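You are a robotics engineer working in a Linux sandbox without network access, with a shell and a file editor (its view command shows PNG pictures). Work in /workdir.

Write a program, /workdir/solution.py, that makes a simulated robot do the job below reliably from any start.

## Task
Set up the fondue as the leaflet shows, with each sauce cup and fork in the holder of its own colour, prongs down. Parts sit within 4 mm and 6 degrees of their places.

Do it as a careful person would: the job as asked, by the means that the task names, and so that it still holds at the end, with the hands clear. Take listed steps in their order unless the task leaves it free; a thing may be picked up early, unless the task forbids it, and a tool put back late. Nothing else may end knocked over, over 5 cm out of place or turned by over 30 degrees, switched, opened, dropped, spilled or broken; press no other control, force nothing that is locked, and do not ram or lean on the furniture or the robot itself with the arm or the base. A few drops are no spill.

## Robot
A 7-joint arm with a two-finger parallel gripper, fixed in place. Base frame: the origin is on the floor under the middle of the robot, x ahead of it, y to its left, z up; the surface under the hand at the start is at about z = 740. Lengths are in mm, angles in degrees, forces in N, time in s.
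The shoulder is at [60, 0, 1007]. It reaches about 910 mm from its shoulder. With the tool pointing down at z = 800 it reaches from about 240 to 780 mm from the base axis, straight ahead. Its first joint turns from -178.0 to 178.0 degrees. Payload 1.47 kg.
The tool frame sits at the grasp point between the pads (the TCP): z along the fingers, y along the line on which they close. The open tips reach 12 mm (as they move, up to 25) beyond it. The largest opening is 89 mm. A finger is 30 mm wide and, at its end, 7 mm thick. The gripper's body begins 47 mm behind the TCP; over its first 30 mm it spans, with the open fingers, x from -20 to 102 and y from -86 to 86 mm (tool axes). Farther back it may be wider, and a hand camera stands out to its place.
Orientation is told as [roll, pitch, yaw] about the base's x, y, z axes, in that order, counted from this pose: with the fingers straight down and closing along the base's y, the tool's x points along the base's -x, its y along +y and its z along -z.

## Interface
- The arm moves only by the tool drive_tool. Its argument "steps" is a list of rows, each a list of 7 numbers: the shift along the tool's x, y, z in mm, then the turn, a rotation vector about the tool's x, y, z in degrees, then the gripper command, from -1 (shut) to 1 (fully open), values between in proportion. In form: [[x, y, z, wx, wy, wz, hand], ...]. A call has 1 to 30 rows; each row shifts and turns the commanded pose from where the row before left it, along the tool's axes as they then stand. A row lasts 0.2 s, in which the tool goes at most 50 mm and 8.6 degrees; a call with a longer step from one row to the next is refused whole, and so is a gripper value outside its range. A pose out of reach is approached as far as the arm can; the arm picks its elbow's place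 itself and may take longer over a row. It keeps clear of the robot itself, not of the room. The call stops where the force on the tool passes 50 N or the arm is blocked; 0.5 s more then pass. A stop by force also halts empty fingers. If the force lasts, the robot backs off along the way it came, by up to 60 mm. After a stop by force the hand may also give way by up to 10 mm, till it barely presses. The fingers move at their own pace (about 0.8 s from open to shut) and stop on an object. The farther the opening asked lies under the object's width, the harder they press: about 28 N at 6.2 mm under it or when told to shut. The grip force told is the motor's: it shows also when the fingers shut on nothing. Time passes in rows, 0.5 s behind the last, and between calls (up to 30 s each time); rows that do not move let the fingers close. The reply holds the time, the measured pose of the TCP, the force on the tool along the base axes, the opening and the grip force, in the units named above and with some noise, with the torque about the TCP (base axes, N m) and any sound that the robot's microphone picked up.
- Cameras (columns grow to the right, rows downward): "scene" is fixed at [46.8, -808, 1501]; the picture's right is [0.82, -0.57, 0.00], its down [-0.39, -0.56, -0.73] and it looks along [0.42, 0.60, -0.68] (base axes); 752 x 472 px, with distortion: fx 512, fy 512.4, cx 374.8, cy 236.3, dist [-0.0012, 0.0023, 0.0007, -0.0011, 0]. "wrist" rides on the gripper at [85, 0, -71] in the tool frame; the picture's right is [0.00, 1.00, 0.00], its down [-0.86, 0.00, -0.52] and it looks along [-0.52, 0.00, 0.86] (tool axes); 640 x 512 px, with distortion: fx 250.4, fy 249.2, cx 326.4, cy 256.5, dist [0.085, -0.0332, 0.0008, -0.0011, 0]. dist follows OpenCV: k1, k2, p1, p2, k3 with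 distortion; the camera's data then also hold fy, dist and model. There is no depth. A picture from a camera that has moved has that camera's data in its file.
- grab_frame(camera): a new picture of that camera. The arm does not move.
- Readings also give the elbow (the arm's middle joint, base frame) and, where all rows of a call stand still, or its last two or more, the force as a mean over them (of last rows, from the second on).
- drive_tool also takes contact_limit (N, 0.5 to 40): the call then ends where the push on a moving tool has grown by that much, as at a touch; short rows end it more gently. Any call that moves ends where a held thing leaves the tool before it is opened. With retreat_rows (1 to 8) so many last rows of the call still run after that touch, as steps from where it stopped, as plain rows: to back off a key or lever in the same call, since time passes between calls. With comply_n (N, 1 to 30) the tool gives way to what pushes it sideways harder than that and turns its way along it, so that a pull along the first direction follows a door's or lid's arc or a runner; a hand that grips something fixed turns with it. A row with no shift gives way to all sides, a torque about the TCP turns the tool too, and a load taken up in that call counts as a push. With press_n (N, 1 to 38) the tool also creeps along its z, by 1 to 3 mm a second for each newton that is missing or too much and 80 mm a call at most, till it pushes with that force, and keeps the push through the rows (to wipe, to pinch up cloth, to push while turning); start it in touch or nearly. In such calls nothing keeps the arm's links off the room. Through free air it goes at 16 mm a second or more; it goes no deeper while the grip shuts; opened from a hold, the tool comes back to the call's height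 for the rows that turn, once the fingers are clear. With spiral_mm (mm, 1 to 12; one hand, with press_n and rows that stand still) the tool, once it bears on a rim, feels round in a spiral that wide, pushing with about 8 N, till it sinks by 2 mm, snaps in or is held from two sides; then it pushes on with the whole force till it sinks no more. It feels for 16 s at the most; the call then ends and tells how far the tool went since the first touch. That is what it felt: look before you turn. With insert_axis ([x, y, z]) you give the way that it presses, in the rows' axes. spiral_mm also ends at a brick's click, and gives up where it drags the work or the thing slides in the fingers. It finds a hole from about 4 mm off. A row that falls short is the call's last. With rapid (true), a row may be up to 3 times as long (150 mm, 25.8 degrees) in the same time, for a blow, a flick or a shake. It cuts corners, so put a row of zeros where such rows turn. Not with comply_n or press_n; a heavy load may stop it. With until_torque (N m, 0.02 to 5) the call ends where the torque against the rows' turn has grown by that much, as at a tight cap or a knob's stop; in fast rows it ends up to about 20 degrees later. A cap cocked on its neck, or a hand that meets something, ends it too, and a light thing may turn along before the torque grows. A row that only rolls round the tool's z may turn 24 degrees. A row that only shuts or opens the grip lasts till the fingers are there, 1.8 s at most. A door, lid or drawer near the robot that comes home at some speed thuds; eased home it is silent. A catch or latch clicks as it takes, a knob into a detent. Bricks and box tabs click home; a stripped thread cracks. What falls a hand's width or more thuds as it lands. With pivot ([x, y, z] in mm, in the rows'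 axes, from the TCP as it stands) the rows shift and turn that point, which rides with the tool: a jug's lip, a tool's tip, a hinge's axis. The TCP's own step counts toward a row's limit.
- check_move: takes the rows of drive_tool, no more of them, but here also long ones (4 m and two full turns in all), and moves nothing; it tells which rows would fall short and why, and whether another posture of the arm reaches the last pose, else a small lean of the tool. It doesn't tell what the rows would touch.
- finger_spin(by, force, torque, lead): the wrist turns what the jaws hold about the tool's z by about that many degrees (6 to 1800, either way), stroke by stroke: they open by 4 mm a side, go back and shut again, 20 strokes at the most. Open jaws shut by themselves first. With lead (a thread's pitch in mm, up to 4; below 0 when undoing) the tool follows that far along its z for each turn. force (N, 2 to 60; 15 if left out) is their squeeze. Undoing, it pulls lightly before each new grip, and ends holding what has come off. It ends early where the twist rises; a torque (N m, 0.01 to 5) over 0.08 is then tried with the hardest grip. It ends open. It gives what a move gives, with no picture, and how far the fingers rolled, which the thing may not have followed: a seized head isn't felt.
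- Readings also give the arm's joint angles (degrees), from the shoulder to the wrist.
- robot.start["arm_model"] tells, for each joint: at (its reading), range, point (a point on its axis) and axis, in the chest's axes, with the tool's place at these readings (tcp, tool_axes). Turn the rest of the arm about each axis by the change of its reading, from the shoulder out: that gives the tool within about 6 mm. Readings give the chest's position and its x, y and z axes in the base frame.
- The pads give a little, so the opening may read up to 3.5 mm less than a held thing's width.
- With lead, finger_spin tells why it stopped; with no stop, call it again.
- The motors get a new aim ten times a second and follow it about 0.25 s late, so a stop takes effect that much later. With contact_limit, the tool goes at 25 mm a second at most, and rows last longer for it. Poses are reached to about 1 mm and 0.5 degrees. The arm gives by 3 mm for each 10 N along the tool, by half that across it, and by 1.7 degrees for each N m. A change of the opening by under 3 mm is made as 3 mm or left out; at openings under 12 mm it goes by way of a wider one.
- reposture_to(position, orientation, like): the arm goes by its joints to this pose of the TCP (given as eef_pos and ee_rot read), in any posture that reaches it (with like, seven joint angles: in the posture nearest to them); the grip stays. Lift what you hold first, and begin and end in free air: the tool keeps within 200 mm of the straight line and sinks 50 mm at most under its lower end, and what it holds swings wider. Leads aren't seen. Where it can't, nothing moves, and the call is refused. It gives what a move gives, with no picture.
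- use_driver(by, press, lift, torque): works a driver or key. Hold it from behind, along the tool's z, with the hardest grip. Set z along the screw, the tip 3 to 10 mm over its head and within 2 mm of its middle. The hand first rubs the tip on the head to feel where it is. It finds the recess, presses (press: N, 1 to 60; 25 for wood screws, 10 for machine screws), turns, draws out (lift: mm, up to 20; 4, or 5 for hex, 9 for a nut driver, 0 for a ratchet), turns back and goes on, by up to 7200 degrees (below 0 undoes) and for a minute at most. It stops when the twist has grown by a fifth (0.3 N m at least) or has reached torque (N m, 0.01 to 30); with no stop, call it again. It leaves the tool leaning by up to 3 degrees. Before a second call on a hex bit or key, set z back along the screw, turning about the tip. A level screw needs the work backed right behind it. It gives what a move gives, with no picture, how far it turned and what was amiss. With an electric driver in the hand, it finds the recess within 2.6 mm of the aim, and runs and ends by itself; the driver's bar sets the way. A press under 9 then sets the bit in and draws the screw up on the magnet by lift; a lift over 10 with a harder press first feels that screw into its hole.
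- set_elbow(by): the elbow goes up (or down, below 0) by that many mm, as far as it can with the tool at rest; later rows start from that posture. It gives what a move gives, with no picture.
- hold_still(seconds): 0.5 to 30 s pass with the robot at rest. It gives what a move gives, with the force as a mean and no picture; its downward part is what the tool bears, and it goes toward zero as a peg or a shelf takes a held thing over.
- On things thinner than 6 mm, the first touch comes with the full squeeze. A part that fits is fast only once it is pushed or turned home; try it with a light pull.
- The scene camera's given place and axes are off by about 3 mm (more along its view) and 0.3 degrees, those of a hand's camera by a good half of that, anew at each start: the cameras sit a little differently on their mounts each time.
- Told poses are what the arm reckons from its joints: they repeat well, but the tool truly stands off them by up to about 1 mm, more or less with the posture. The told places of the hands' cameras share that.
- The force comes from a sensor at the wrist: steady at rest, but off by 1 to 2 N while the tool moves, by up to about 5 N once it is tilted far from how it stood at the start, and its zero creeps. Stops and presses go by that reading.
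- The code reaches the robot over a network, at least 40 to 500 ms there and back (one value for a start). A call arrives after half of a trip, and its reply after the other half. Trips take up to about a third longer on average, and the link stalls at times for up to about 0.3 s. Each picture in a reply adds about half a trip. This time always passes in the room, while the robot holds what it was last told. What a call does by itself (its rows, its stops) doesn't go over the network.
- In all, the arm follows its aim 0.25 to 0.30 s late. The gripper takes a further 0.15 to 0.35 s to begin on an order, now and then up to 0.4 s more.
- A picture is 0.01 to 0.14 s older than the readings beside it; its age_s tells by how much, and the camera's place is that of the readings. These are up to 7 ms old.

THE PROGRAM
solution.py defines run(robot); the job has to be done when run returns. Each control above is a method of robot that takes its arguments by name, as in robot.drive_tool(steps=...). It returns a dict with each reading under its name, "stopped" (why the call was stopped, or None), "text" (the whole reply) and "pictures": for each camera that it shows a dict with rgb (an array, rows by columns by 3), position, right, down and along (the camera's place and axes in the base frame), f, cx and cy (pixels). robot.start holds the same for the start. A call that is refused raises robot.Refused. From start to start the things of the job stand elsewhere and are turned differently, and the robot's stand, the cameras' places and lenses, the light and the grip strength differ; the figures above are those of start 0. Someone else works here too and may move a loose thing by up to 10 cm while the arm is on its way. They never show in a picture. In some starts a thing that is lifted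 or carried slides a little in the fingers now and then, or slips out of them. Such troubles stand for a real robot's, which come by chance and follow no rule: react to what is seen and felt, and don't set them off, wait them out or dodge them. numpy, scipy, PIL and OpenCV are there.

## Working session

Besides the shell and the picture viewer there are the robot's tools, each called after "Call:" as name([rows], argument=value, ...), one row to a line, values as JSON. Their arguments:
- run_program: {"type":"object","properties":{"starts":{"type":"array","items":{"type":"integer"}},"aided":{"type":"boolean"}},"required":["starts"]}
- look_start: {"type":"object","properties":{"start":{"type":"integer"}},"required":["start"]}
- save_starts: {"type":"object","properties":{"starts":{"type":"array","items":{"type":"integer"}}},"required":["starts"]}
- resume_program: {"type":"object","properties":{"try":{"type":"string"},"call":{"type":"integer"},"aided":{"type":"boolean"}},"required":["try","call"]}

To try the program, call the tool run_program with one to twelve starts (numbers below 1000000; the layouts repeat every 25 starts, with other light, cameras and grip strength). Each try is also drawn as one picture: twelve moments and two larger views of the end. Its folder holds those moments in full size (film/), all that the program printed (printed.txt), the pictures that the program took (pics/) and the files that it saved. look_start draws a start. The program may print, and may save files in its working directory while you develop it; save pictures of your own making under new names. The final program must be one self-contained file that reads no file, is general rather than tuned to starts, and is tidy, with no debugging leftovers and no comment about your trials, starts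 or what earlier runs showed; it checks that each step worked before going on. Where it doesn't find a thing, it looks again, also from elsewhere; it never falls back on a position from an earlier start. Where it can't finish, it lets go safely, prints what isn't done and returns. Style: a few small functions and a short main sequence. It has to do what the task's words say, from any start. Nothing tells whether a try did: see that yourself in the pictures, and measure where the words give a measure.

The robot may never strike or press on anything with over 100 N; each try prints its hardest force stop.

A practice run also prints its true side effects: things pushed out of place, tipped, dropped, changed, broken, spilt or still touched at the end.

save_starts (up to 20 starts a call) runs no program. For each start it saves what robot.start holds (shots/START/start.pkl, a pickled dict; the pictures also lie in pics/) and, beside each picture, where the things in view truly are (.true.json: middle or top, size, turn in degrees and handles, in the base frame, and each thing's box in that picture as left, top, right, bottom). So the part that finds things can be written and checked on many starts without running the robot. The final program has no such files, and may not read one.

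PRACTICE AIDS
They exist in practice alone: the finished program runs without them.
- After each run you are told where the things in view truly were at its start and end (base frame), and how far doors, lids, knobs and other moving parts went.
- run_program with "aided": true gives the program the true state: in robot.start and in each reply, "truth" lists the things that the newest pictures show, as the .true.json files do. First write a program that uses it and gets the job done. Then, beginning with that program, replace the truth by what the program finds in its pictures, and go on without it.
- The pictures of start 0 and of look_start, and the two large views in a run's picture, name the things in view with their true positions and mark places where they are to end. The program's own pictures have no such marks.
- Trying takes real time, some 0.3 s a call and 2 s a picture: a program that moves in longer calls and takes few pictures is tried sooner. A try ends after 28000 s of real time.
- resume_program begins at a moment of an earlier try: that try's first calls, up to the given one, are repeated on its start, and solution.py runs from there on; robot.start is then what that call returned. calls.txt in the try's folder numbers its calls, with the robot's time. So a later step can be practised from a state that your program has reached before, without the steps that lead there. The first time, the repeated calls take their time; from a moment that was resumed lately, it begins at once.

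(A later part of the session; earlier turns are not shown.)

View /workdir/v/a.png

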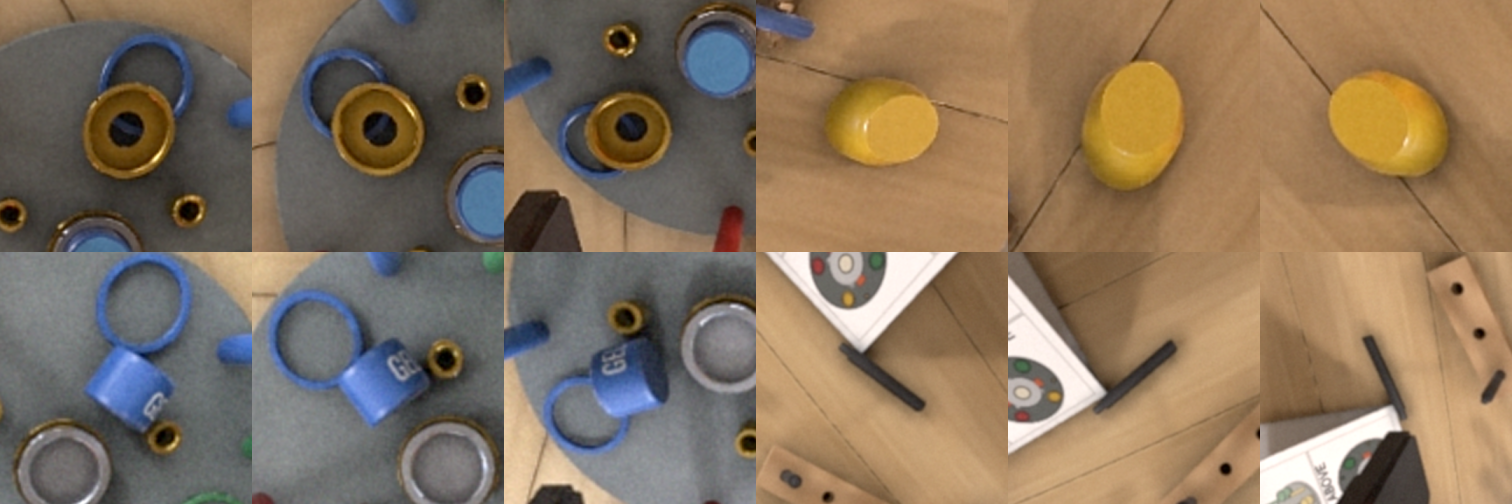

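```bash
cd /workdir && ls && wc -l src/*.py && cat build.sh mkexp.sh exp_drop.py && cat src/a_base.py src/b_shapes.py
```

```text
__pycache__
bal.py
body.py
body_survey.py
build.sh
cage.py
cal.py
cal2.py
cal3.py
col.py
dev.py
drops.py
dv.py
exp_bal.py
exp_cage.py
exp_common.py
exp_drop.py
exp_elbow.py
exp_fork.py
exp_press.py
exp_right.py
exp_wall.py
feel.py
geo.py
inh.py
inh2.py
kin.py
l.py
lib0.py
m0.npy
m1.py
m2.py
meas.py
mkexp.sh
mkrestore.py
mont.py
off.py
pics
pics.py
restore.py
runs
shots
solution.py
src
src_v1
src_v2a
src_v2b
stand.py
start0
summ.py
t1.py
t10.py
t11.py
t12.py
t2.py
t3.py
t4.py
t5.py
t6.py
t7.py
t8.py
t9.py
v
   80 src/a_base.py
  165 src/b_shapes.py
  115 src/c_arm.py
  282 src/d_vision.py
   53 src/dbg.py
  122 src/e_bench.py
  164 src/f_plan.py
  332 src/g_job.py
 1313 total
#!/bin/bash
# dev build: with debug; "final" strips it
cd /workdir
if [ "$1" = final ]; then cat src/[a-h]_*.py | grep -v '# DBG' | sed 's/#FINAL //' > solution.py; else cat src/a_base.py src/dbg.py src/[b-h]_*.py > solution.py; fi
python3 -m py_compile solution.py && wc -l solution.py
#!/bin/bash
# builds solution.py from the sources with another run()
cd /workdir; cat src/a_base.py src/dbg.py src/[b-h]_*.py $1 > solution.py; python3 -m py_compile solution.py


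# test only: lets each part fall once, somewhere on its way
_RNG = np.random.default_rng()
_follow, _insert = Arm.follow, insert
_ARMED = []
def follow(self, poses, **options):
    if not _ARMED or len(poses) < 8: return _follow(self, poses, **options)
    part = _ARMED.pop(); k = int(_RNG.integers(1, len(poses) - 1))
    if k > 4: _follow(self, poses[:k - 4])
    rows = []
    for i in range(max(k - 4, 0), min(k + 3, len(poses))):
        step, self.aim = inv(self.aim) @ poses[i], poses[i]
        rows.append([*map(float, step[:3, 3]), *map(float, rotvec(step)), float((part.width + 8) / 44.5 - 1) if i >= k - 1 else -1.0])
    self.read(self.robot.drive_tool(steps=rows)); self.aim = self.pose
    self.robot.hold_still(seconds=1.0)
    self.set_opening(0)
    log("DROP", part.name, k, len(poses), self.pose[:3, 3], self.opening)
    return False
Arm.follow = follow
def insert(bench, part):
    if not hasattr(part, "dropped") and _RNG.random() < CHANCE(part): _ARMED.append(part)
    part.dropped = True
    _insert(bench, part)
CHANCE = lambda part: 0.4
LIMIT = 2200
"""Sets up the fondue as its leaflet shows. Lengths are in mm, angles in degrees, poses are 4x4."""
from contextlib import suppress
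from dataclasses import dataclass
from itertools import islice, product
from operator import itemgetter

import cv2
import numpy as np
from scipy.spatial.transform import Rotation

TABLE = 740.0
first, last = itemgetter(0), itemgetter(-1)


class Trouble(Exception):
    """A step did not go as planned."""


# ---------------------------------------------------------------- geometry

def shift(x=0.0, y=0.0, z=0.0):
    pose = np.eye(4)
    pose[:3, 3] = x, y, z
    return pose


def turn(x=0.0, y=0.0, z=0.0):
    pose = np.eye(4)
    pose[:3, :3] = cv2.Rodrigues(np.radians([x, y, z], dtype=float))[0]
    return pose


def inv(pose):
    return np.linalg.inv(pose)


def put(pose, points):
    """Points given in a frame, as they lie when that frame has this pose (or each of several)."""
    moved = np.asarray(points, float) @ np.swapaxes(pose[..., :3, :3], -1, -2)
    return moved + (pose[:3, 3] if pose.ndim == 2 else pose[:, None, :3, 3])


def unit(vectors):
    return vectors / np.maximum(np.linalg.norm(vectors, axis=-1, keepdims=True), 1e-9)


def rotvec(pose):
    return Rotation.from_matrix(pose[:3, :3]).as_rotvec(degrees=True)


def polar(radius, angle):
    return radius * np.cos(np.radians(angle)), radius * np.sin(np.radians(angle))


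def bearing(vector):
    return np.degrees(np.arctan2(vector[1], vector[0]))


def wrap(angle, period=360):
    return (angle + period / 2) % period - period / 2


def gap(a, b):
    return np.linalg.norm(a[:3, 3] - b[:3, 3])


def lean(pose):
    return np.degrees(np.arccos(np.clip(pose[..., 2, 2], -1, 1)))


def circle(z, radius, at=(0, 0), count=24):
    x, y = polar(radius, np.arange(count) * 360 / count)
    return np.c_[x + at[0], y + at[1], np.full(count, z)]


def lattice(xs, ys, zs):
    return np.stack(np.meshgrid(xs, ys, zs, indexing="ij"), -1).reshape(-1, 3).astype(float)


DOWN = turn(y=180)


# ---------------------------------------------------------------- what things look like

# hue and its tolerance, least and most saturation, least and most brightness (1 is the picture's median)
COLOURS = {"blue": (222, 30, 0.25, 2, 0.1, 9), "green": (120, 50, 0.2, 2, 0.1, 9), "red": (1, 10, 0.4, 2, 0.1, 9),
           "orange": (15, 9, 0.35, 2, 0.4, 9), "yellow": (42, 10, 0.6, 2, 0.2, 9), "brass": (39, 13, 0.58, 2, 0.2, 9),
           "stone": (0, 999, -1, 0.27, 0.25, 9), "steel": (0, 999, -1, 0.27, 0.25, 9), "iron": (0, 999, -1, 0.68, -1, 0.65),
           "white": (0, 999, -1, 0.24, 0.7, 9)}


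class Shape:
    """Edges, colours and bulk of a thing in its own frame, whose z points up from the middle of its foot."""

    def __init__(self, doubles=(), most_lean=180):
        self.edges, self.walls, self.bulk, self.coats = np.zeros((0, 12)), np.zeros((0, 6)), np.zeros((0, 3)), []
        self.doubles = doubles  # poses in which it looks nearly the same
        self.most_lean = most_lean  # it does not come to rest leaning by more

    def rims(self, z, *radii, at=(0, 0), up=1, out=0):
        """Adds circular edges between a face that looks up (1) or down (-1) and a wall that looks out (1) or in (-1)."""
        for radius in radii:
            points = circle(z, radius, at, int(12 + radius / 2))
            outward = unit(points - [*at, z])
            faces = np.c_[np.tile([0, 0, up], (len(points), 1)), 0.4 * out * outward]
            self.edges = np.r_[self.edges, np.c_[points, np.cross([0, 0, 1], outward), faces]]
        return self

    def turned(self, *profile, at=(0, 0)):
        """Adds a round wall through the given (z, radius) pairs."""
        for (z0, r0), (z1, r1) in zip(profile, profile[1:]):
            count = int(np.hypot(z1 - z0, r1 - r0) / 6) + 2
            for z, radius in np.linspace((z0, r0), (z1, r1), count):
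                self.solid(circle(z, radius, at, int(radius) + 2))
            for z, radius in np.linspace((z0, r0), (z1, r1), count + 2)[1:-1]:
                self.walls = np.r_[self.walls, [[*at, z, radius, (r1 - r0) / (z1 - z0), side] for side in (-1, 1)]]
        return self

    def border(self, *corners):
        for a, b in zip(np.array(corners), np.array(corners[1:])):
            points = np.linspace(a, b, int(np.sqrt(np.linalg.norm(b - a))) + 2)[1:-1]
            self.edges = np.r_[self.edges, np.c_[points, np.tile([*unit(b - a), 0, 0, 1, 0, 0, -1], (len(points), 1))]]
        return self

    def solid(self, points):
        self.bulk = np.r_[self.bulk, points]
        return self

    def coat(self, colour, inside, outside, weight=1.0):
        """Adds points that show the colour, and points around them that do not."""
        self.coats.append((colour, np.vstack(inside), np.vstack(outside), weight))
        return self

    def middle(self):
        return np.array([0, 0, self.bulk[:, 2].max() / 2])

    def outline(self, eyes):
        """For each eye: points and directions of the edges and silhouettes, and which of them face it."""
        sight = unit(eyes[:, None] - self.edges[:, :3])
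        facing = np.maximum(*(np.einsum("ijk,jk->ij", sight, face) for face in np.hsplit(self.edges[:, 6:], 2))) > 0.06
        x, y, z, radius, slope, side = self.walls.T
        ahead, aside, height = eyes[:, :1] - x, eyes[:, 1:2] - y, eyes[:, 2:] - z
        cosine = (radius + slope * height) / np.hypot(ahead, aside)
        angle = np.arctan2(aside, ahead) + side * np.arccos(np.clip(cosine, -1, 1))
        c, s = np.cos(angle), np.sin(angle)
        walls = np.stack(np.broadcast_arrays(x + radius * c, y + radius * s, z, slope * c, slope * s, 1), -1)
        lines = np.concatenate([np.tile(self.edges[:, :6], (len(eyes), 1, 1)), walls], 1)
        return lines[..., :3], lines[..., 3:], np.c_[facing, abs(cosine) < 0.9]


SLAB_TOP = 18
SOCKETS = [polar(65, angle) for angle in (0, 120, 240)]
HOLDERS = {"yellow": polar(111, -135), "blue": polar(111, 45), "red": polar(111, 135), "green": polar(111, -45)}
TUBES = {"blue": polar(126, 15), "yellow": polar(126, -100), "red": polar(126, 100), "green": polar(126, -15)}


def slab_shape():
    shape = Shape().rims(16, 144.6).rims(18.5, 30, 33.1).solid(circle(14, 143, count=120))
    for at in SOCKETS:
        shape.turned((18, 10), (39, 10), at=at).rims(39, 6.1, 10, at=at)
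    for colour, at in HOLDERS.items():
        shape.solid(circle(21, 26, at)).rims(22.5, 23.3, 28, at=at)
        shape.coat(colour, [circle(22, 25.5, at, 8)], [circle(18, 14, at, 6)])
    for colour, at in TUBES.items():
        shape.turned((18, 8.3), (87, 8.3), at=at).rims(86.7, 4.8, 8.3, at=at)
        shape.coat(colour, [lattice([at[0]], [at[1]], range(25, 90, 15))], [circle(18, 24, at, 3)])
    return shape.coat("stone", [circle(18, 85, count=9)], [circle(0, 165, count=12)])


def burner_shape():
    shape = Shape().turned((1, 29), (17, 29)).rims(17.4, 29.1, out=1).rims(16.6, 22.8).rims(0.6, 28.9, up=-1, out=1)
    return shape.coat("steel", [circle(17, 26, count=12), circle(9, 12, count=6)], [circle(9, 41, count=12)])


def tin_shape():
    shape = Shape().turned((1, 21.9), (31, 21.9)).solid(circle(33, 16)).solid(circle(33, 8))
    shape.rims(0.6, 21.7, up=-1, out=1).rims(30.9, 21.8, out=1).rims(32.9, 19.15)
    return shape.coat("blue", [circle(32, 15, count=9), circle(5, 17, count=9)], [circle(16, 36, count=12)])


def crown_shape():
    shape = Shape().turned((1, 27), (13, 27)).solid(circle(17, 22)).solid(circle(17, 14))
    shape.rims(0.7, 26.9, up=-1, out=1).rims(17, 10.7, 24.95)
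    return shape.coat("brass", [circle(17, 21, count=12)], [circle(9, 38, count=12), circle(17, 4, count=4)])


def cup_shape(colour):
    shape = Shape().turned((8, 25), (35, 27.7)).rims(35.6, 27.9, out=1).rims(35.6, 24.7).rims(4.7, 24, up=-1, out=1)
    shape.rims(0.3, 22, up=-1, out=-1).solid(circle(0, 22))
    return shape.coat(colour, [circle(33, 24, count=12), circle(8, 18, count=6)], [circle(18, 42, count=12)])


def leg_shape():
    shape = Shape(most_lean=130).turned((0, 5.7), (91, 5.7)).turned((94, 3.7), (103, 3.7))
    shape.rims(105, 2.3, out=1).rims(0.4, 5.8, up=-1, out=1)
    return shape.coat("iron", [lattice([0], [0], range(20, 101, 10))], [lattice([-11, 11], [-11, 11], [30, 60, 90, 120])])


def ring_shape():
    shape = Shape([turn(z=angle) for angle in range(-60, 60, 2) if abs(angle) > 4], most_lean=95).turned((1, 55.8), (15, 55.8))
    shape.solid(circle(15, 48, count=48)).rims(15.6, 47.1, 55.75).rims(1.4, 55.9, up=-1, out=1).rims(0.8, 47.2, up=-1, out=-1)
    for at in SOCKETS:
        shape.turned((1, 11.5), (15, 11.5), at=at).rims(15, 5.1, 11.5, at=at)
    between_eyes = put(turn(z=60), circle(8, 71, count=3))
    shape.coat("iron", [circle(8, 51.5, count=18)], [circle(8, 33, count=9), put(turn(z=20), between_eyes), between_eyes])
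    return shape.coat("iron", [circle(12, 71, count=3)], [between_eyes])


def pot_shape():
    shape = Shape([turn(z=angle) for angle in range(-90, 90, 2) if abs(angle) > 4]).turned((12, 60), (73, 61))
    shape.solid(circle(0, 46, count=48)).rims(74, 61.9, out=1).rims(74, 57.7).rims(11, 60, up=-1, out=1)
    for side in (-1, 1):
        shape.border((64 * side, -15.3, 63), (85.5 * side, -15.3, 63), (85.5 * side, 15.3, 63), (64 * side, 15.3, 63))
        shape.solid(lattice(np.arange(66, 87, 6.5) * side, range(-15, 16, 6), [54, 63]))
    shape.coat("orange", [circle(72, 60, count=18)], [circle(74, 45, count=9), circle(40, 100, count=9)])
    return shape.coat("orange", [lattice([-80, -68, 68, 80], [-10, 10], [63])], [lattice([-80, 80], [-24, 24], [63])])


def guard_shape():
    shape = Shape().turned((6.7, 64), (20, 27.5), (31, 27.5)).solid(circle(0, 55, count=48))
    shape.rims(6.7, 64.05, out=1).rims(31.1, 24.95)
    return shape.coat("steel", [circle(9, 57, count=12), circle(17, 38, count=6)], [circle(5, 76, count=12)])


def fork_shape(colour):
    shape = Shape([shift(z=356) @ turn(x=180)], most_lean=130).solid(lattice([0], [0], range(0, 35, 4)))
    shape.turned((35, 1.8), (133, 1.8)).turned((138, 5.9), (215, 5.9)).turned((195, 5.9), (217, 5.9))
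    shape.rims(220, 4.4, out=1).rims(138.5, 5.9, up=-1, out=1).rims(135, 4, up=-1, out=1)
    shape.coat(colour, [lattice([0], [0], range(139, 218, 6))],
               [lattice([0], [-14, 0, 14], [126, 229]), lattice([0], [-14, 14], [150, 177, 204])])
    return shape.coat("stone", [lattice([0], [0], range(40, 130, 9))], [lattice([0], [0], range(230, 320, 9))], 0.25)


def leaflet_shape():
    tilted = shift(z=4) @ turn(y=-60)
    shape = Shape().border(*put(tilted, [(300, -210, 0), (0, -210, 0), (0, 210, 0), (300, 210, 0), (300, -210, 0)]))
    shape.solid(put(tilted, lattice(range(0, 301, 10), range(-210, 211, 10), [0])))
    inside = [lattice([6], range(-180, 181, 40), [0]), lattice(range(10, 200, 40), [-203, 203], [0])]
    outside = [lattice([-14], range(-180, 181, 40), [0]), lattice(range(0, 30, 10), [-225, 225], [0])]
    return shape.coat("white", [put(tilted, np.vstack(inside))], [put(tilted, np.vstack(outside))])


def bowl_shape():
    shape = Shape().turned((0, 25), (34, 37.5)).rims(34, 37.5).solid(lattice(*[range(-18, 19, 6)] * 2, [50]))
    return shape.coat("white", [circle(30, 11, count=9)], [circle(34, 35, count=9), circle(10, 60, count=9)])
```

```bash
cd /workdir && cat src/c_arm.py src/d_vision.py
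```

```text
# ---------------------------------------------------------------- the arm

class Chain:
    """Kinematics of the arm."""

    def __init__(self, start):
        model, chest = start["arm_model"], np.array(start["chest position"])
        self.zero = np.array(model["at"])
        self.low, self.high = np.array(model["range"]).T + [[8, 8, 8, 33, 8, 8, 15], [-8, -8, -8, -6, -8, -8, -15]]
        self.points, self.axes = np.array(model["point"]) + chest, unit(np.array(model["axis"]))
        self.tool = shift(*(chest + model["tcp"]))
        self.tool[:3, :3] = Rotation.from_matrix(np.array(model["tool_axes"]).T).as_matrix()
        self.wrist = put(inv(self.tool), self.points[5])

    def forward(self, joints):
        """The tool's pose, and a point and the direction of each joint's axis."""
        turns = Rotation.from_rotvec(self.axes * (joints - self.zero)[:, None], degrees=True).as_matrix()
        pose, points, axes = np.eye(4), np.zeros((7, 3)), np.zeros((7, 3))
        for i, (matrix, point) in enumerate(zip(turns, self.points)):
            points[i], axes[i] = put(pose, point), pose[:3, :3] @ self.axes[i]
            pose[:3, 3] += pose[:3, :3] @ (point - matrix @ point)
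            pose[:3, :3] = pose[:3, :3] @ matrix
        return pose @ self.tool, points, axes

    def solve(self, goal, joints, upright=0.0):
        """Joint angles near the given ones that reach the goal well inside their ranges, or None."""
        low, high = np.minimum(self.low, joints - 1), np.maximum(self.high, joints + 1)
        for step in range(30):
            pose, points, axes = self.forward(joints)
            error = np.r_[goal[:3, 3] - pose[:3, 3], 300 * np.radians(rotvec(goal @ inv(pose)))]
            if np.linalg.norm(error) < 1 and (abs(upright * joints[2]) < 2 or step > 20):
                return joints
            jacobian = np.r_[np.cross(axes, pose[:3, 3] - points).T, 300 * axes.T]
            inverse = jacobian.T @ np.linalg.inv(jacobian @ jacobian.T + 25 * np.eye(6))
            pull = np.radians([0, 0, -upright * joints[2] * (step < 20), 0, 0, 0, 0])
            change = np.degrees(inverse @ (error - jacobian @ pull) + pull)
            joints = np.clip(joints + change * 25 / max(25, abs(change).max()), low, high)
        return None

    def posture(self, goal):
        """Joint angles that reach the goal with the elbow up, or None."""
        azimuth = bearing(goal[:3, 3] - self.points[0])
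        roll = np.clip(wrap(azimuth - bearing(goal[:3, 1]) - 90), -160, 160)
        return self.solve(goal, np.array([azimuth, 15, 0, 100, 0, 65, roll]), 0.7)


def blend(a, b, share):
    pose = turn(*(share * rotvec(b @ inv(a)))) @ a
    pose[:3, 3] = a[:3, 3] + share * (b[:3, 3] - a[:3, 3])
    return pose


def between(a, b, step=40.0, angle=7.5):
    """Poses on the straight way from a to b."""
    count = int(np.ceil(max(1, gap(a, b) / step, np.linalg.norm(rotvec(b @ inv(a))) / angle)))
    return [blend(a, b, (index + 1) / count) for index in range(count)]


class Arm:
    """Drives the tool through poses in the base frame and keeps the latest readings."""

    def __init__(self, robot):
        self.robot, self.chain, self.grip = robot, Chain(robot.start), 1.0
        self.read(robot.start)
        self.aim = self.pose

    def read(self, reply):
        self.pose = shift(*reply["eef_pos"])
        self.pose[:3, :3] = Rotation.from_euler("xyz", reply["ee_rot"], degrees=True).as_matrix() @ DOWN[:3, :3]
        self.joints, self.opening = np.array(reply["joint angles"]), reply["opening"]
        self.stopped = reply["stopped"]
        log("   read", reply["time_s"], self.pose[:3, 3], reply["ft_force"], self.opening, self.joints.round(), (self.stopped or "")[:70], SOUND(reply))  # DBG

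    def follow(self, poses, **options):
        """Runs through the poses, one row each; tells whether the tool got to the last one."""
        for done in range(0, len(poses), 30):
            rows = []
            for pose in poses[done:done + 30]:
                step, self.aim = inv(self.aim) @ pose, pose
                rows.append([*map(float, step[:3, 3]), *map(float, rotvec(step)), self.grip])
            self.read(self.robot.drive_tool(steps=rows, **options))
            log("   off", len(rows), (self.pose - self.aim)[:3, 3], rotvec(self.pose @ inv(self.aim)))  # DBG
            if self.stopped or gap(self.aim, self.pose) > 6:
                self.aim = self.pose
                return False
        self.aim = blend(self.aim, self.pose, 0.6)
        return True

    def slide(self, goal, step=30.0, **options):
        return self.follow(between(self.aim, goal, step), **options)

    def lift(self, height):
        return height == 0 or self.slide(shift(z=height) @ self.aim, 12.0 if height < 60 else 25.0)

    def swing(self, goal):
        """Goes by the joints to the goal, into the posture with the elbow up."""
        angles = Rotation.from_matrix(goal[:3, :3] @ DOWN[:3, :3]).as_euler("xyz", degrees=True)
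        like = self.chain.posture(goal)
        self.read(self.robot.reposture_to(position=goal[:3, 3].tolist(), orientation=angles.tolist(), like=like.tolist()))
        self.aim = goal if gap(goal, self.pose) < 3 else self.pose

    def raise_elbow(self):
        """Brings the elbow back up if it has drifted to the side."""
        if abs(self.joints[2]) > 30:
            with suppress(self.robot.Refused):
                self.read(self.robot.set_elbow(by=300))
            log("  elbow", self.joints.round())  # DBG

    def wait(self, seconds):
        self.read(self.robot.hold_still(seconds=seconds))

    def set_opening(self, width):
        self.grip = float(np.clip(width / 44.5 - 1, -1, 1))
        self.read(self.robot.drive_tool(steps=[[0, 0, 0, 0, 0, 0, self.grip]]))


# ---------------------------------------------------------------- seeing

FLAT, FREE = np.array([20, 20, 0, 0, 0, 10]), np.array([8, 8, 8, 10, 10, 10])
RANDOM = np.random.default_rng(0)


def hand_boxes(opening):
    """Middles and half sizes of boxes around the hand, in the tool frame and mirrored in y."""
    side, tip = opening / 2, finger_reach(opening)
    spans = np.array([[-15, 15, side, side + 8, tip - 22, tip], [-15, 15, side, side + 18, tip - 55, tip - 22],
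                      [-16, 16, side, side + 42, tip - 100, tip - 55], [-22, 25, 0, 52, -85, -47],
                      [-40, 40, 0, 52, -150, -77], [20, 102, 0, 16, -102, -62], [-55, 0, 0, 22, -130, -85]])
    return spans.reshape(-1, 3, 2)


def finger_reach(opening):
    return np.sqrt(55 ** 2 - (opening / 2 - 9) ** 2) - 30


def camera_pose(picture):
    pose = shift(*picture["position"])
    pose[:3, :3] = Rotation.from_matrix(np.c_[picture["right"], picture["down"], picture["along"]]).as_matrix()
    return pose


class Optics:
    """What is known of the wrist camera: its told place on the hand, the error of that, and its colour cast."""

    def __init__(self, start, tool):
        self.place = inv(tool) @ camera_pose(start["pictures"]["wrist"])
        self.error, self.balance = np.eye(4), np.ones(3)


class View:
    """One picture of the wrist camera."""

    def __init__(self, picture, optics, opening):
        self.lens, self.optics, self.told = picture, optics, camera_pose(picture)
        self.tool = self.told @ inv(optics.place)
        self.image = cv2.GaussianBlur(np.asarray(picture["rgb"], np.float32), (0, 0), 0.6)
        self.hand = np.full(self.image.shape[:2], 5000, np.float32)
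        for box in hand_boxes(opening)[:4]:
            for side in (-1, 1):
                pixels = self.pixels(put(self.tool, lattice(*box) * [1, side, 1]))[0]
                cv2.fillConvexPoly(self.hand, cv2.convexHull(pixels.astype(np.int32)), 0)
        self.hand[:4] = self.hand[-4:] = self.hand[:, :4] = self.hand[:, -4:] = 0
        self.free, self.maps = self.hand, {}

    def pose(self):
        return self.told @ self.optics.error

    def pixels(self, points):
        """Where the points lie in the picture, and how far ahead of the camera."""
        x, y, depth = np.moveaxis(put(inv(self.pose()), points), -1, 0)
        x, y = x / np.maximum(depth, 1), y / np.maximum(depth, 1)
        square = np.minimum(x * x + y * y, 3)
        k1, k2, p1, p2, k3 = self.lens["dist"]
        gain = 1 + square * (k1 + square * (k2 + square * k3)) + 2 * (p1 * y + p2 * x).clip(-0.1, 0.1)
        return np.stack([self.lens["f"] * (x * gain + p2 * square) + self.lens["cx"],
                         self.lens["fy"] * (y * gain + p1 * square) + self.lens["cy"]], -1), depth

    def hide(self, points, slack=8):
        """Takes what lies more than the slack behind these points as unseen."""
        pixels, depth = self.pixels(points)
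        self.free = np.full_like(self.hand, 5000)
        shown = np.flatnonzero((depth > 20) & (abs(pixels - [320, 256]).max(1) < 350))
        for i in shown[np.argsort(-depth[shown])]:
            size = int(4.2 * self.lens["f"] / depth[i]) + 1
            cv2.circle(self.free, pixels[i].astype(int).tolist(), size, float(depth[i] + slack), -1)
        self.free = np.minimum(self.free, self.hand)

    def cells(self, pixels):
        return tuple(np.moveaxis(np.clip(pixels[..., ::-1] + 0.5, 0, np.array(self.free.shape) - 1).astype(int), -1, 0))

    def shows(self, pixels, depth):
        return (depth > 20) & (depth < self.free[self.cells(pixels)])

    def colour(self, name):
        """How well each pixel fits a colour, from 0 to 1. Iron is darker than its surroundings, steel less green than stone."""
        key = name, *self.optics.balance
        if key not in self.maps:
            balanced = (self.image * self.optics.balance).astype(np.float32)
            hue, saturation, value = cv2.split(cv2.cvtColor(balanced, cv2.COLOR_RGB2HSV))
            value /= 1 + (cv2.morphologyEx(value, cv2.MORPH_CLOSE, np.ones((45, 45))) if name == "iron"
                          else np.median(value[self.hand > 0]))
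            middle, tolerance, pale, vivid, dark, bright = COLOURS[name]
            margin = np.minimum.reduce([(tolerance - abs(wrap(hue - middle))) / 5, (saturation - pale) / 0.1,
                                        (vivid - saturation) / 0.1, (value - dark) / 0.15, (bright - value) / 0.3])
            share = np.clip(margin + 0.5, 0, 1)
            if name == "steel":
                red, green, blue = cv2.split(cv2.GaussianBlur(balanced, (0, 0), 1.2))
                share *= np.interp((red + blue - 2 * green) / (green + 5), (0.02, 0.06), (0.4, 1))
            self.maps[key] = cv2.GaussianBlur(share, (0, 0), 1)
        return self.maps[key]

    def contour(self, shape, poses):
        """At each pose: the shape's edge points, their pixels, the edges' directions as complex numbers, and which show."""
        points, along, facing = shape.outline((inv(poses) @ self.pose())[:, :3, 3])
        pixels, depth = self.pixels(put(poses, points))
        direction = (self.pixels(put(poses, points + 0.1 * along))[0] - pixels) @ [1, 1j]
        return points, pixels, direction / (abs(direction) + 1e-9), facing & self.shows(pixels, depth)

    def alignment(self, shape, poses):
        """How well the picture's edges run along the shape's at each of the poses."""
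        if "edges" not in self.maps:
            slope = ((cv2.Sobel(self.image, -1, 1, 0) + 1j * cv2.Sobel(self.image, -1, 0, 1)) ** 2).sum(2)
            slope /= abs(slope) + 1200
            self.maps["edges"] = cv2.GaussianBlur(slope.real, (0, 0), 1.5) - 1j * cv2.GaussianBlur(slope.imag, (0, 0), 1.5)
        _, pixels, direction, seen = self.contour(shape, poses)
        return -((self.maps["edges"][self.cells(pixels)] * direction ** 2).real * seen).sum(1) / (seen.sum(1) + 15)

    def match(self, shape, pose, reach):
        """For the shape's visible edge points: the nearest edge within reach pixels, its normal and its strength."""
        *found, seen = self.contour(shape, pose[None])
        points, start, direction = (values[seen] for values in found)
        normal = np.c_[-direction.imag, direction.real]
        if not len(points):
            return points, start, normal, np.zeros(0)
        steps = np.arange(-reach - 1, reach + 1.1, 0.25)
        across = (start[:, None] + steps[:, None] * normal[:, None]).astype(np.float32)
        profile = cv2.remap(self.image, across[..., 0], across[..., 1], cv2.INTER_CUBIC, borderMode=cv2.BORDER_REPLICATE)
        change = np.linalg.norm(profile[:, 4:] - profile[:, :-4], axis=2)
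        before, here, after, steps = change[:, :-2], change[:, 1:-1], change[:, 2:], steps[3:-3]
        peaks = here * (here >= before) * (here > after)
        best = np.arange(len(points)), (peaks * np.exp(-1.4 * (steps / reach) ** 2)).argmax(1)
        offset = steps[best[1]] + ((before - after) / np.minimum(before - 2 * here + after, -1e-3) / 8)[best].clip(-0.2, 0.2)
        return points, start + offset[:, None] * normal, normal, peaks[best] ** 2 / (peaks[best] ** 2 + 36)


def coverage(views, colour, points):
    """The share of the colour at the points (last but one axis), over the views that show them; a half if none does."""
    total = count = 0
    for view in views:
        pixels, depth = view.pixels(points)
        seen = view.shows(pixels, depth)
        total, count = total + (view.colour(colour)[view.cells(pixels)] * seen).mean(-1), count + seen.mean(-1)
    return (total + 0.2) / (count + 0.4)


def likeness(shape, views, poses, stride=1):
    """How well the shape's colours fit the views at each of the poses, up to 1."""
    contrasts = [coverage(views, colour, put(poses, inside[::stride])) - coverage(views, colour, put(poses, outside[::stride]))
                 for colour, inside, outside, _ in shape.coats]
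    return np.average(contrasts, 0, [last(coat) for coat in shape.coats])


def fit(shape, views, pose, spread, frame=None, reaches=(6, 4, 2, 2)):
    """Draws the pose onto the edges in the views; also gives the share of edges that agree.

    spread tells how far it may shift along and turn about the frame's axes. Six more values free the camera's mount.
    """
    frame = shift(*put(pose, shape.middle())) if frame is None else frame
    optics, error, spread = views[0].optics, views[0].optics.error, np.r_[spread, np.zeros(12 - len(spread))]

    def moved(state):
        change = state * spread
        optics.error = error @ shift(*change[6:9]) @ turn(*change[9:])
        return frame @ shift(*change[:3]) @ turn(*change[3:6]) @ inv(frame) @ pose

    def misfit(state):
        trial = moved(state)
        return np.concatenate([((view.pixels(put(trial, points))[0] - edge) * normal).sum(1)
                               for view, (points, edge, normal, _) in zip(views, matches)])

    state = np.zeros(12)
    for reach in reaches:
        matches = [view.match(shape, moved(state), reach) for view in views]
        strength = np.concatenate([match[3] for match in matches])
        residual = misfit(state)
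        slopes = np.array([100 * (misfit(state + step / 100) - residual) if step @ spread else 0 * residual
                           for step in np.eye(12)])
        for _ in range(4):
            weighted = slopes * strength / (1 + (residual / (0.25 * reach)) ** 2)
            step = -np.linalg.solve(weighted @ slopes.T + np.eye(12), weighted @ residual + state)
            state, residual = state + step, residual + step @ slopes
    return moved(state), (strength * np.exp(-residual ** 2)).sum() / (len(strength) + 5)


def motions(states):
    """Poses from rows of shifts and rotation vectors."""
    poses = np.tile(np.eye(4), (len(states), 1, 1))
    poses[:, :3, :3], poses[:, :3, 3] = Rotation.from_rotvec(states[:, 3:], degrees=True).as_matrix(), states[:, :3]
    return poses


def climb(rate, states, step, breadth=250):
    """Breeds the states towards a high rating with ever smaller random steps, keeping unlike ones; the best come first."""
    scores = rate(states)
    for size in np.geomspace(1, 0.06, 12):
        order = np.argsort(-scores)
        niches = np.unique(states[order] // np.maximum(2 * step, 0.1), axis=0, return_index=True)[1]
        best = order[np.sort(niches)[:int(breadth * (0.1 + size ** 2))]]
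        trials = np.repeat(states[best], 6, axis=0)
        trials += RANDOM.normal(0, size, trials.shape) * step
        states, scores = np.r_[states[best], trials], np.r_[scores[best], rate(trials)]
    return states[np.argsort(-scores)]


def rating(shape, views, poses):
    return np.mean([view.alignment(shape, poses) for view in views], 0) + 0.3 * likeness(shape, views, poses)


def scored(shape, views, pose, spread, *options):
    """The fitted pose, and how well its edges and colours agree with the views."""
    pose, agreement = fit(shape, views, pose, spread, *options)
    return pose, agreement * likeness(shape, views, pose) * (lean(pose) <= shape.most_lean)


def settle(shape, views, pose, spread, frame=None):
    """The best pose within the spread of a guess, and its score."""
    frame = shift(*put(pose, shape.middle())) if frame is None else frame

    def poses(states):
        return frame @ motions(states * spread) @ inv(frame) @ pose

    states = RANDOM.normal(0, 1, (600, 6)) * RANDOM.uniform(0, 1.5, (600, 1))
    states = climb(lambda trials: rating(shape, views, poses(trials)) - 0.01 * (trials ** 2).sum(1), states, 0.5, 100)
    return scored(shape, views, poses(states[:1])[0], np.minimum(spread, 2), frame, (3, 2, 2))


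def or_double(shape, views, spread, pose, score):
    """The pose and its score, unless one of those in which the shape looks nearly the same fits clearly better."""
    if shape.doubles:
        poses = pose @ np.array(shape.doubles)
        double, rival = settle(shape, views, poses[rating(shape, views, poses).argmax()], spread)
        if rival > 1.05 * score:
            return double, rival
    return pose, score


def best_of(shape, views, poses, spread, taken):
    """Fits the first few poses that lie apart from each other and from the taken points; gives the best and its score."""
    def middles(poses):
        return put(poses, shape.middle()[None])

    def free(poses):
        return (np.linalg.norm(middles(poses) - taken, axis=2) > 11).all(1)

    found, poses = [(poses[0], 0)], poses[free(poses) & (lean(poses) <= shape.most_lean)]
    while len(found) < 12 and len(poses):
        found.append(scored(shape, views, poses[0], spread))
        apart = np.linalg.norm(middles(poses) - middles(poses[:1]), axis=2)[:, 0] > 3 * len(found)
        poses = poses[apart | (poses[:, :3, 2] @ poses[0, :3, 2] < 0.9)]
    found.append(settle(shape, views, max(found, key=last)[0], spread / 2))
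    found.append(or_double(shape, views, spread / 4, *max(found, key=last)))
    return max(((pose, score * free(pose[None])[0]) for pose, score in found), key=last)


def search_level(shape, views, rest, middle, reach):
    """Likely poses of a shape that rests as given within reach of a point, the best first."""
    rest = shift(*-put(rest, shape.coats[0][1].mean(0))[:2]) @ rest
    states = RANDOM.uniform(-1, 1, (int(reach ** 2 / 7), 6)) * [reach, reach, 0, 0, 0, 180] + [*middle[:2], 0, 0, 0, 0]
    states = states[(np.hypot(*(states[:, :2] - middle[:2]).T) < reach) & (abs(np.hypot(*states[:, :2].T) - 570) < 380)]
    states = states[np.argsort(-likeness(shape, views, motions(states) @ rest, 4))[:3000]]
    states = climb(lambda trials: likeness(shape, views, motions(trials) @ rest), states, np.array([10, 10, 0, 0, 0, 30]))
    return motions(np.stack([states, states + [0, 0, 0, 0, 0, 180]], 1).reshape(-1, 6)) @ rest


def search_fallen(shape, views, middle, reach):
    """Likely poses of a shape that lies anyhow within reach of a point, the best first."""
    colour, inside = shape.coats[0][:2]
    pivot, count = shift(*-inside.mean(0)), 20000
    spots = RANDOM.uniform([-1, -1, 0], 1, (15 * count, 3)) ** [1, 1, 3] * [reach, reach, 220] + [*middle[:2], TABLE + 3]
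    spots = spots[np.argsort(-coverage(views, colour, spots[:, None]))[:2000]]
    spins = Rotation.from_quat(RANDOM.normal(size=(count, 4)))
    places = RANDOM.choice(spots, count) - spins.apply(put(pivot, RANDOM.choice(inside, count)))
    states = np.c_[places, spins.as_rotvec(degrees=True)]

    def sunk(trials):
        return np.maximum(TABLE - 2 - put(motions(trials) @ pivot, shape.bulk[::7])[..., 2].min(1), 0) / 50

    step = np.array([6, 6, 6, 15, 15, 15])
    states = climb(lambda trials: likeness(shape, views, motions(trials) @ pivot) - sunk(trials), states, 2 * step)
    states = np.r_[states, turned_over(states)]
    return motions(climb(lambda trials: rating(shape, views, motions(trials) @ pivot) - sunk(trials), states, step)) @ pivot


def turned_over(states):
    spins = Rotation.from_rotvec(states[:, 3:], degrees=True) * Rotation.from_rotvec([np.pi, 0, 0])
    return np.c_[states[:, :3], spins.as_rotvec(degrees=True)]
```

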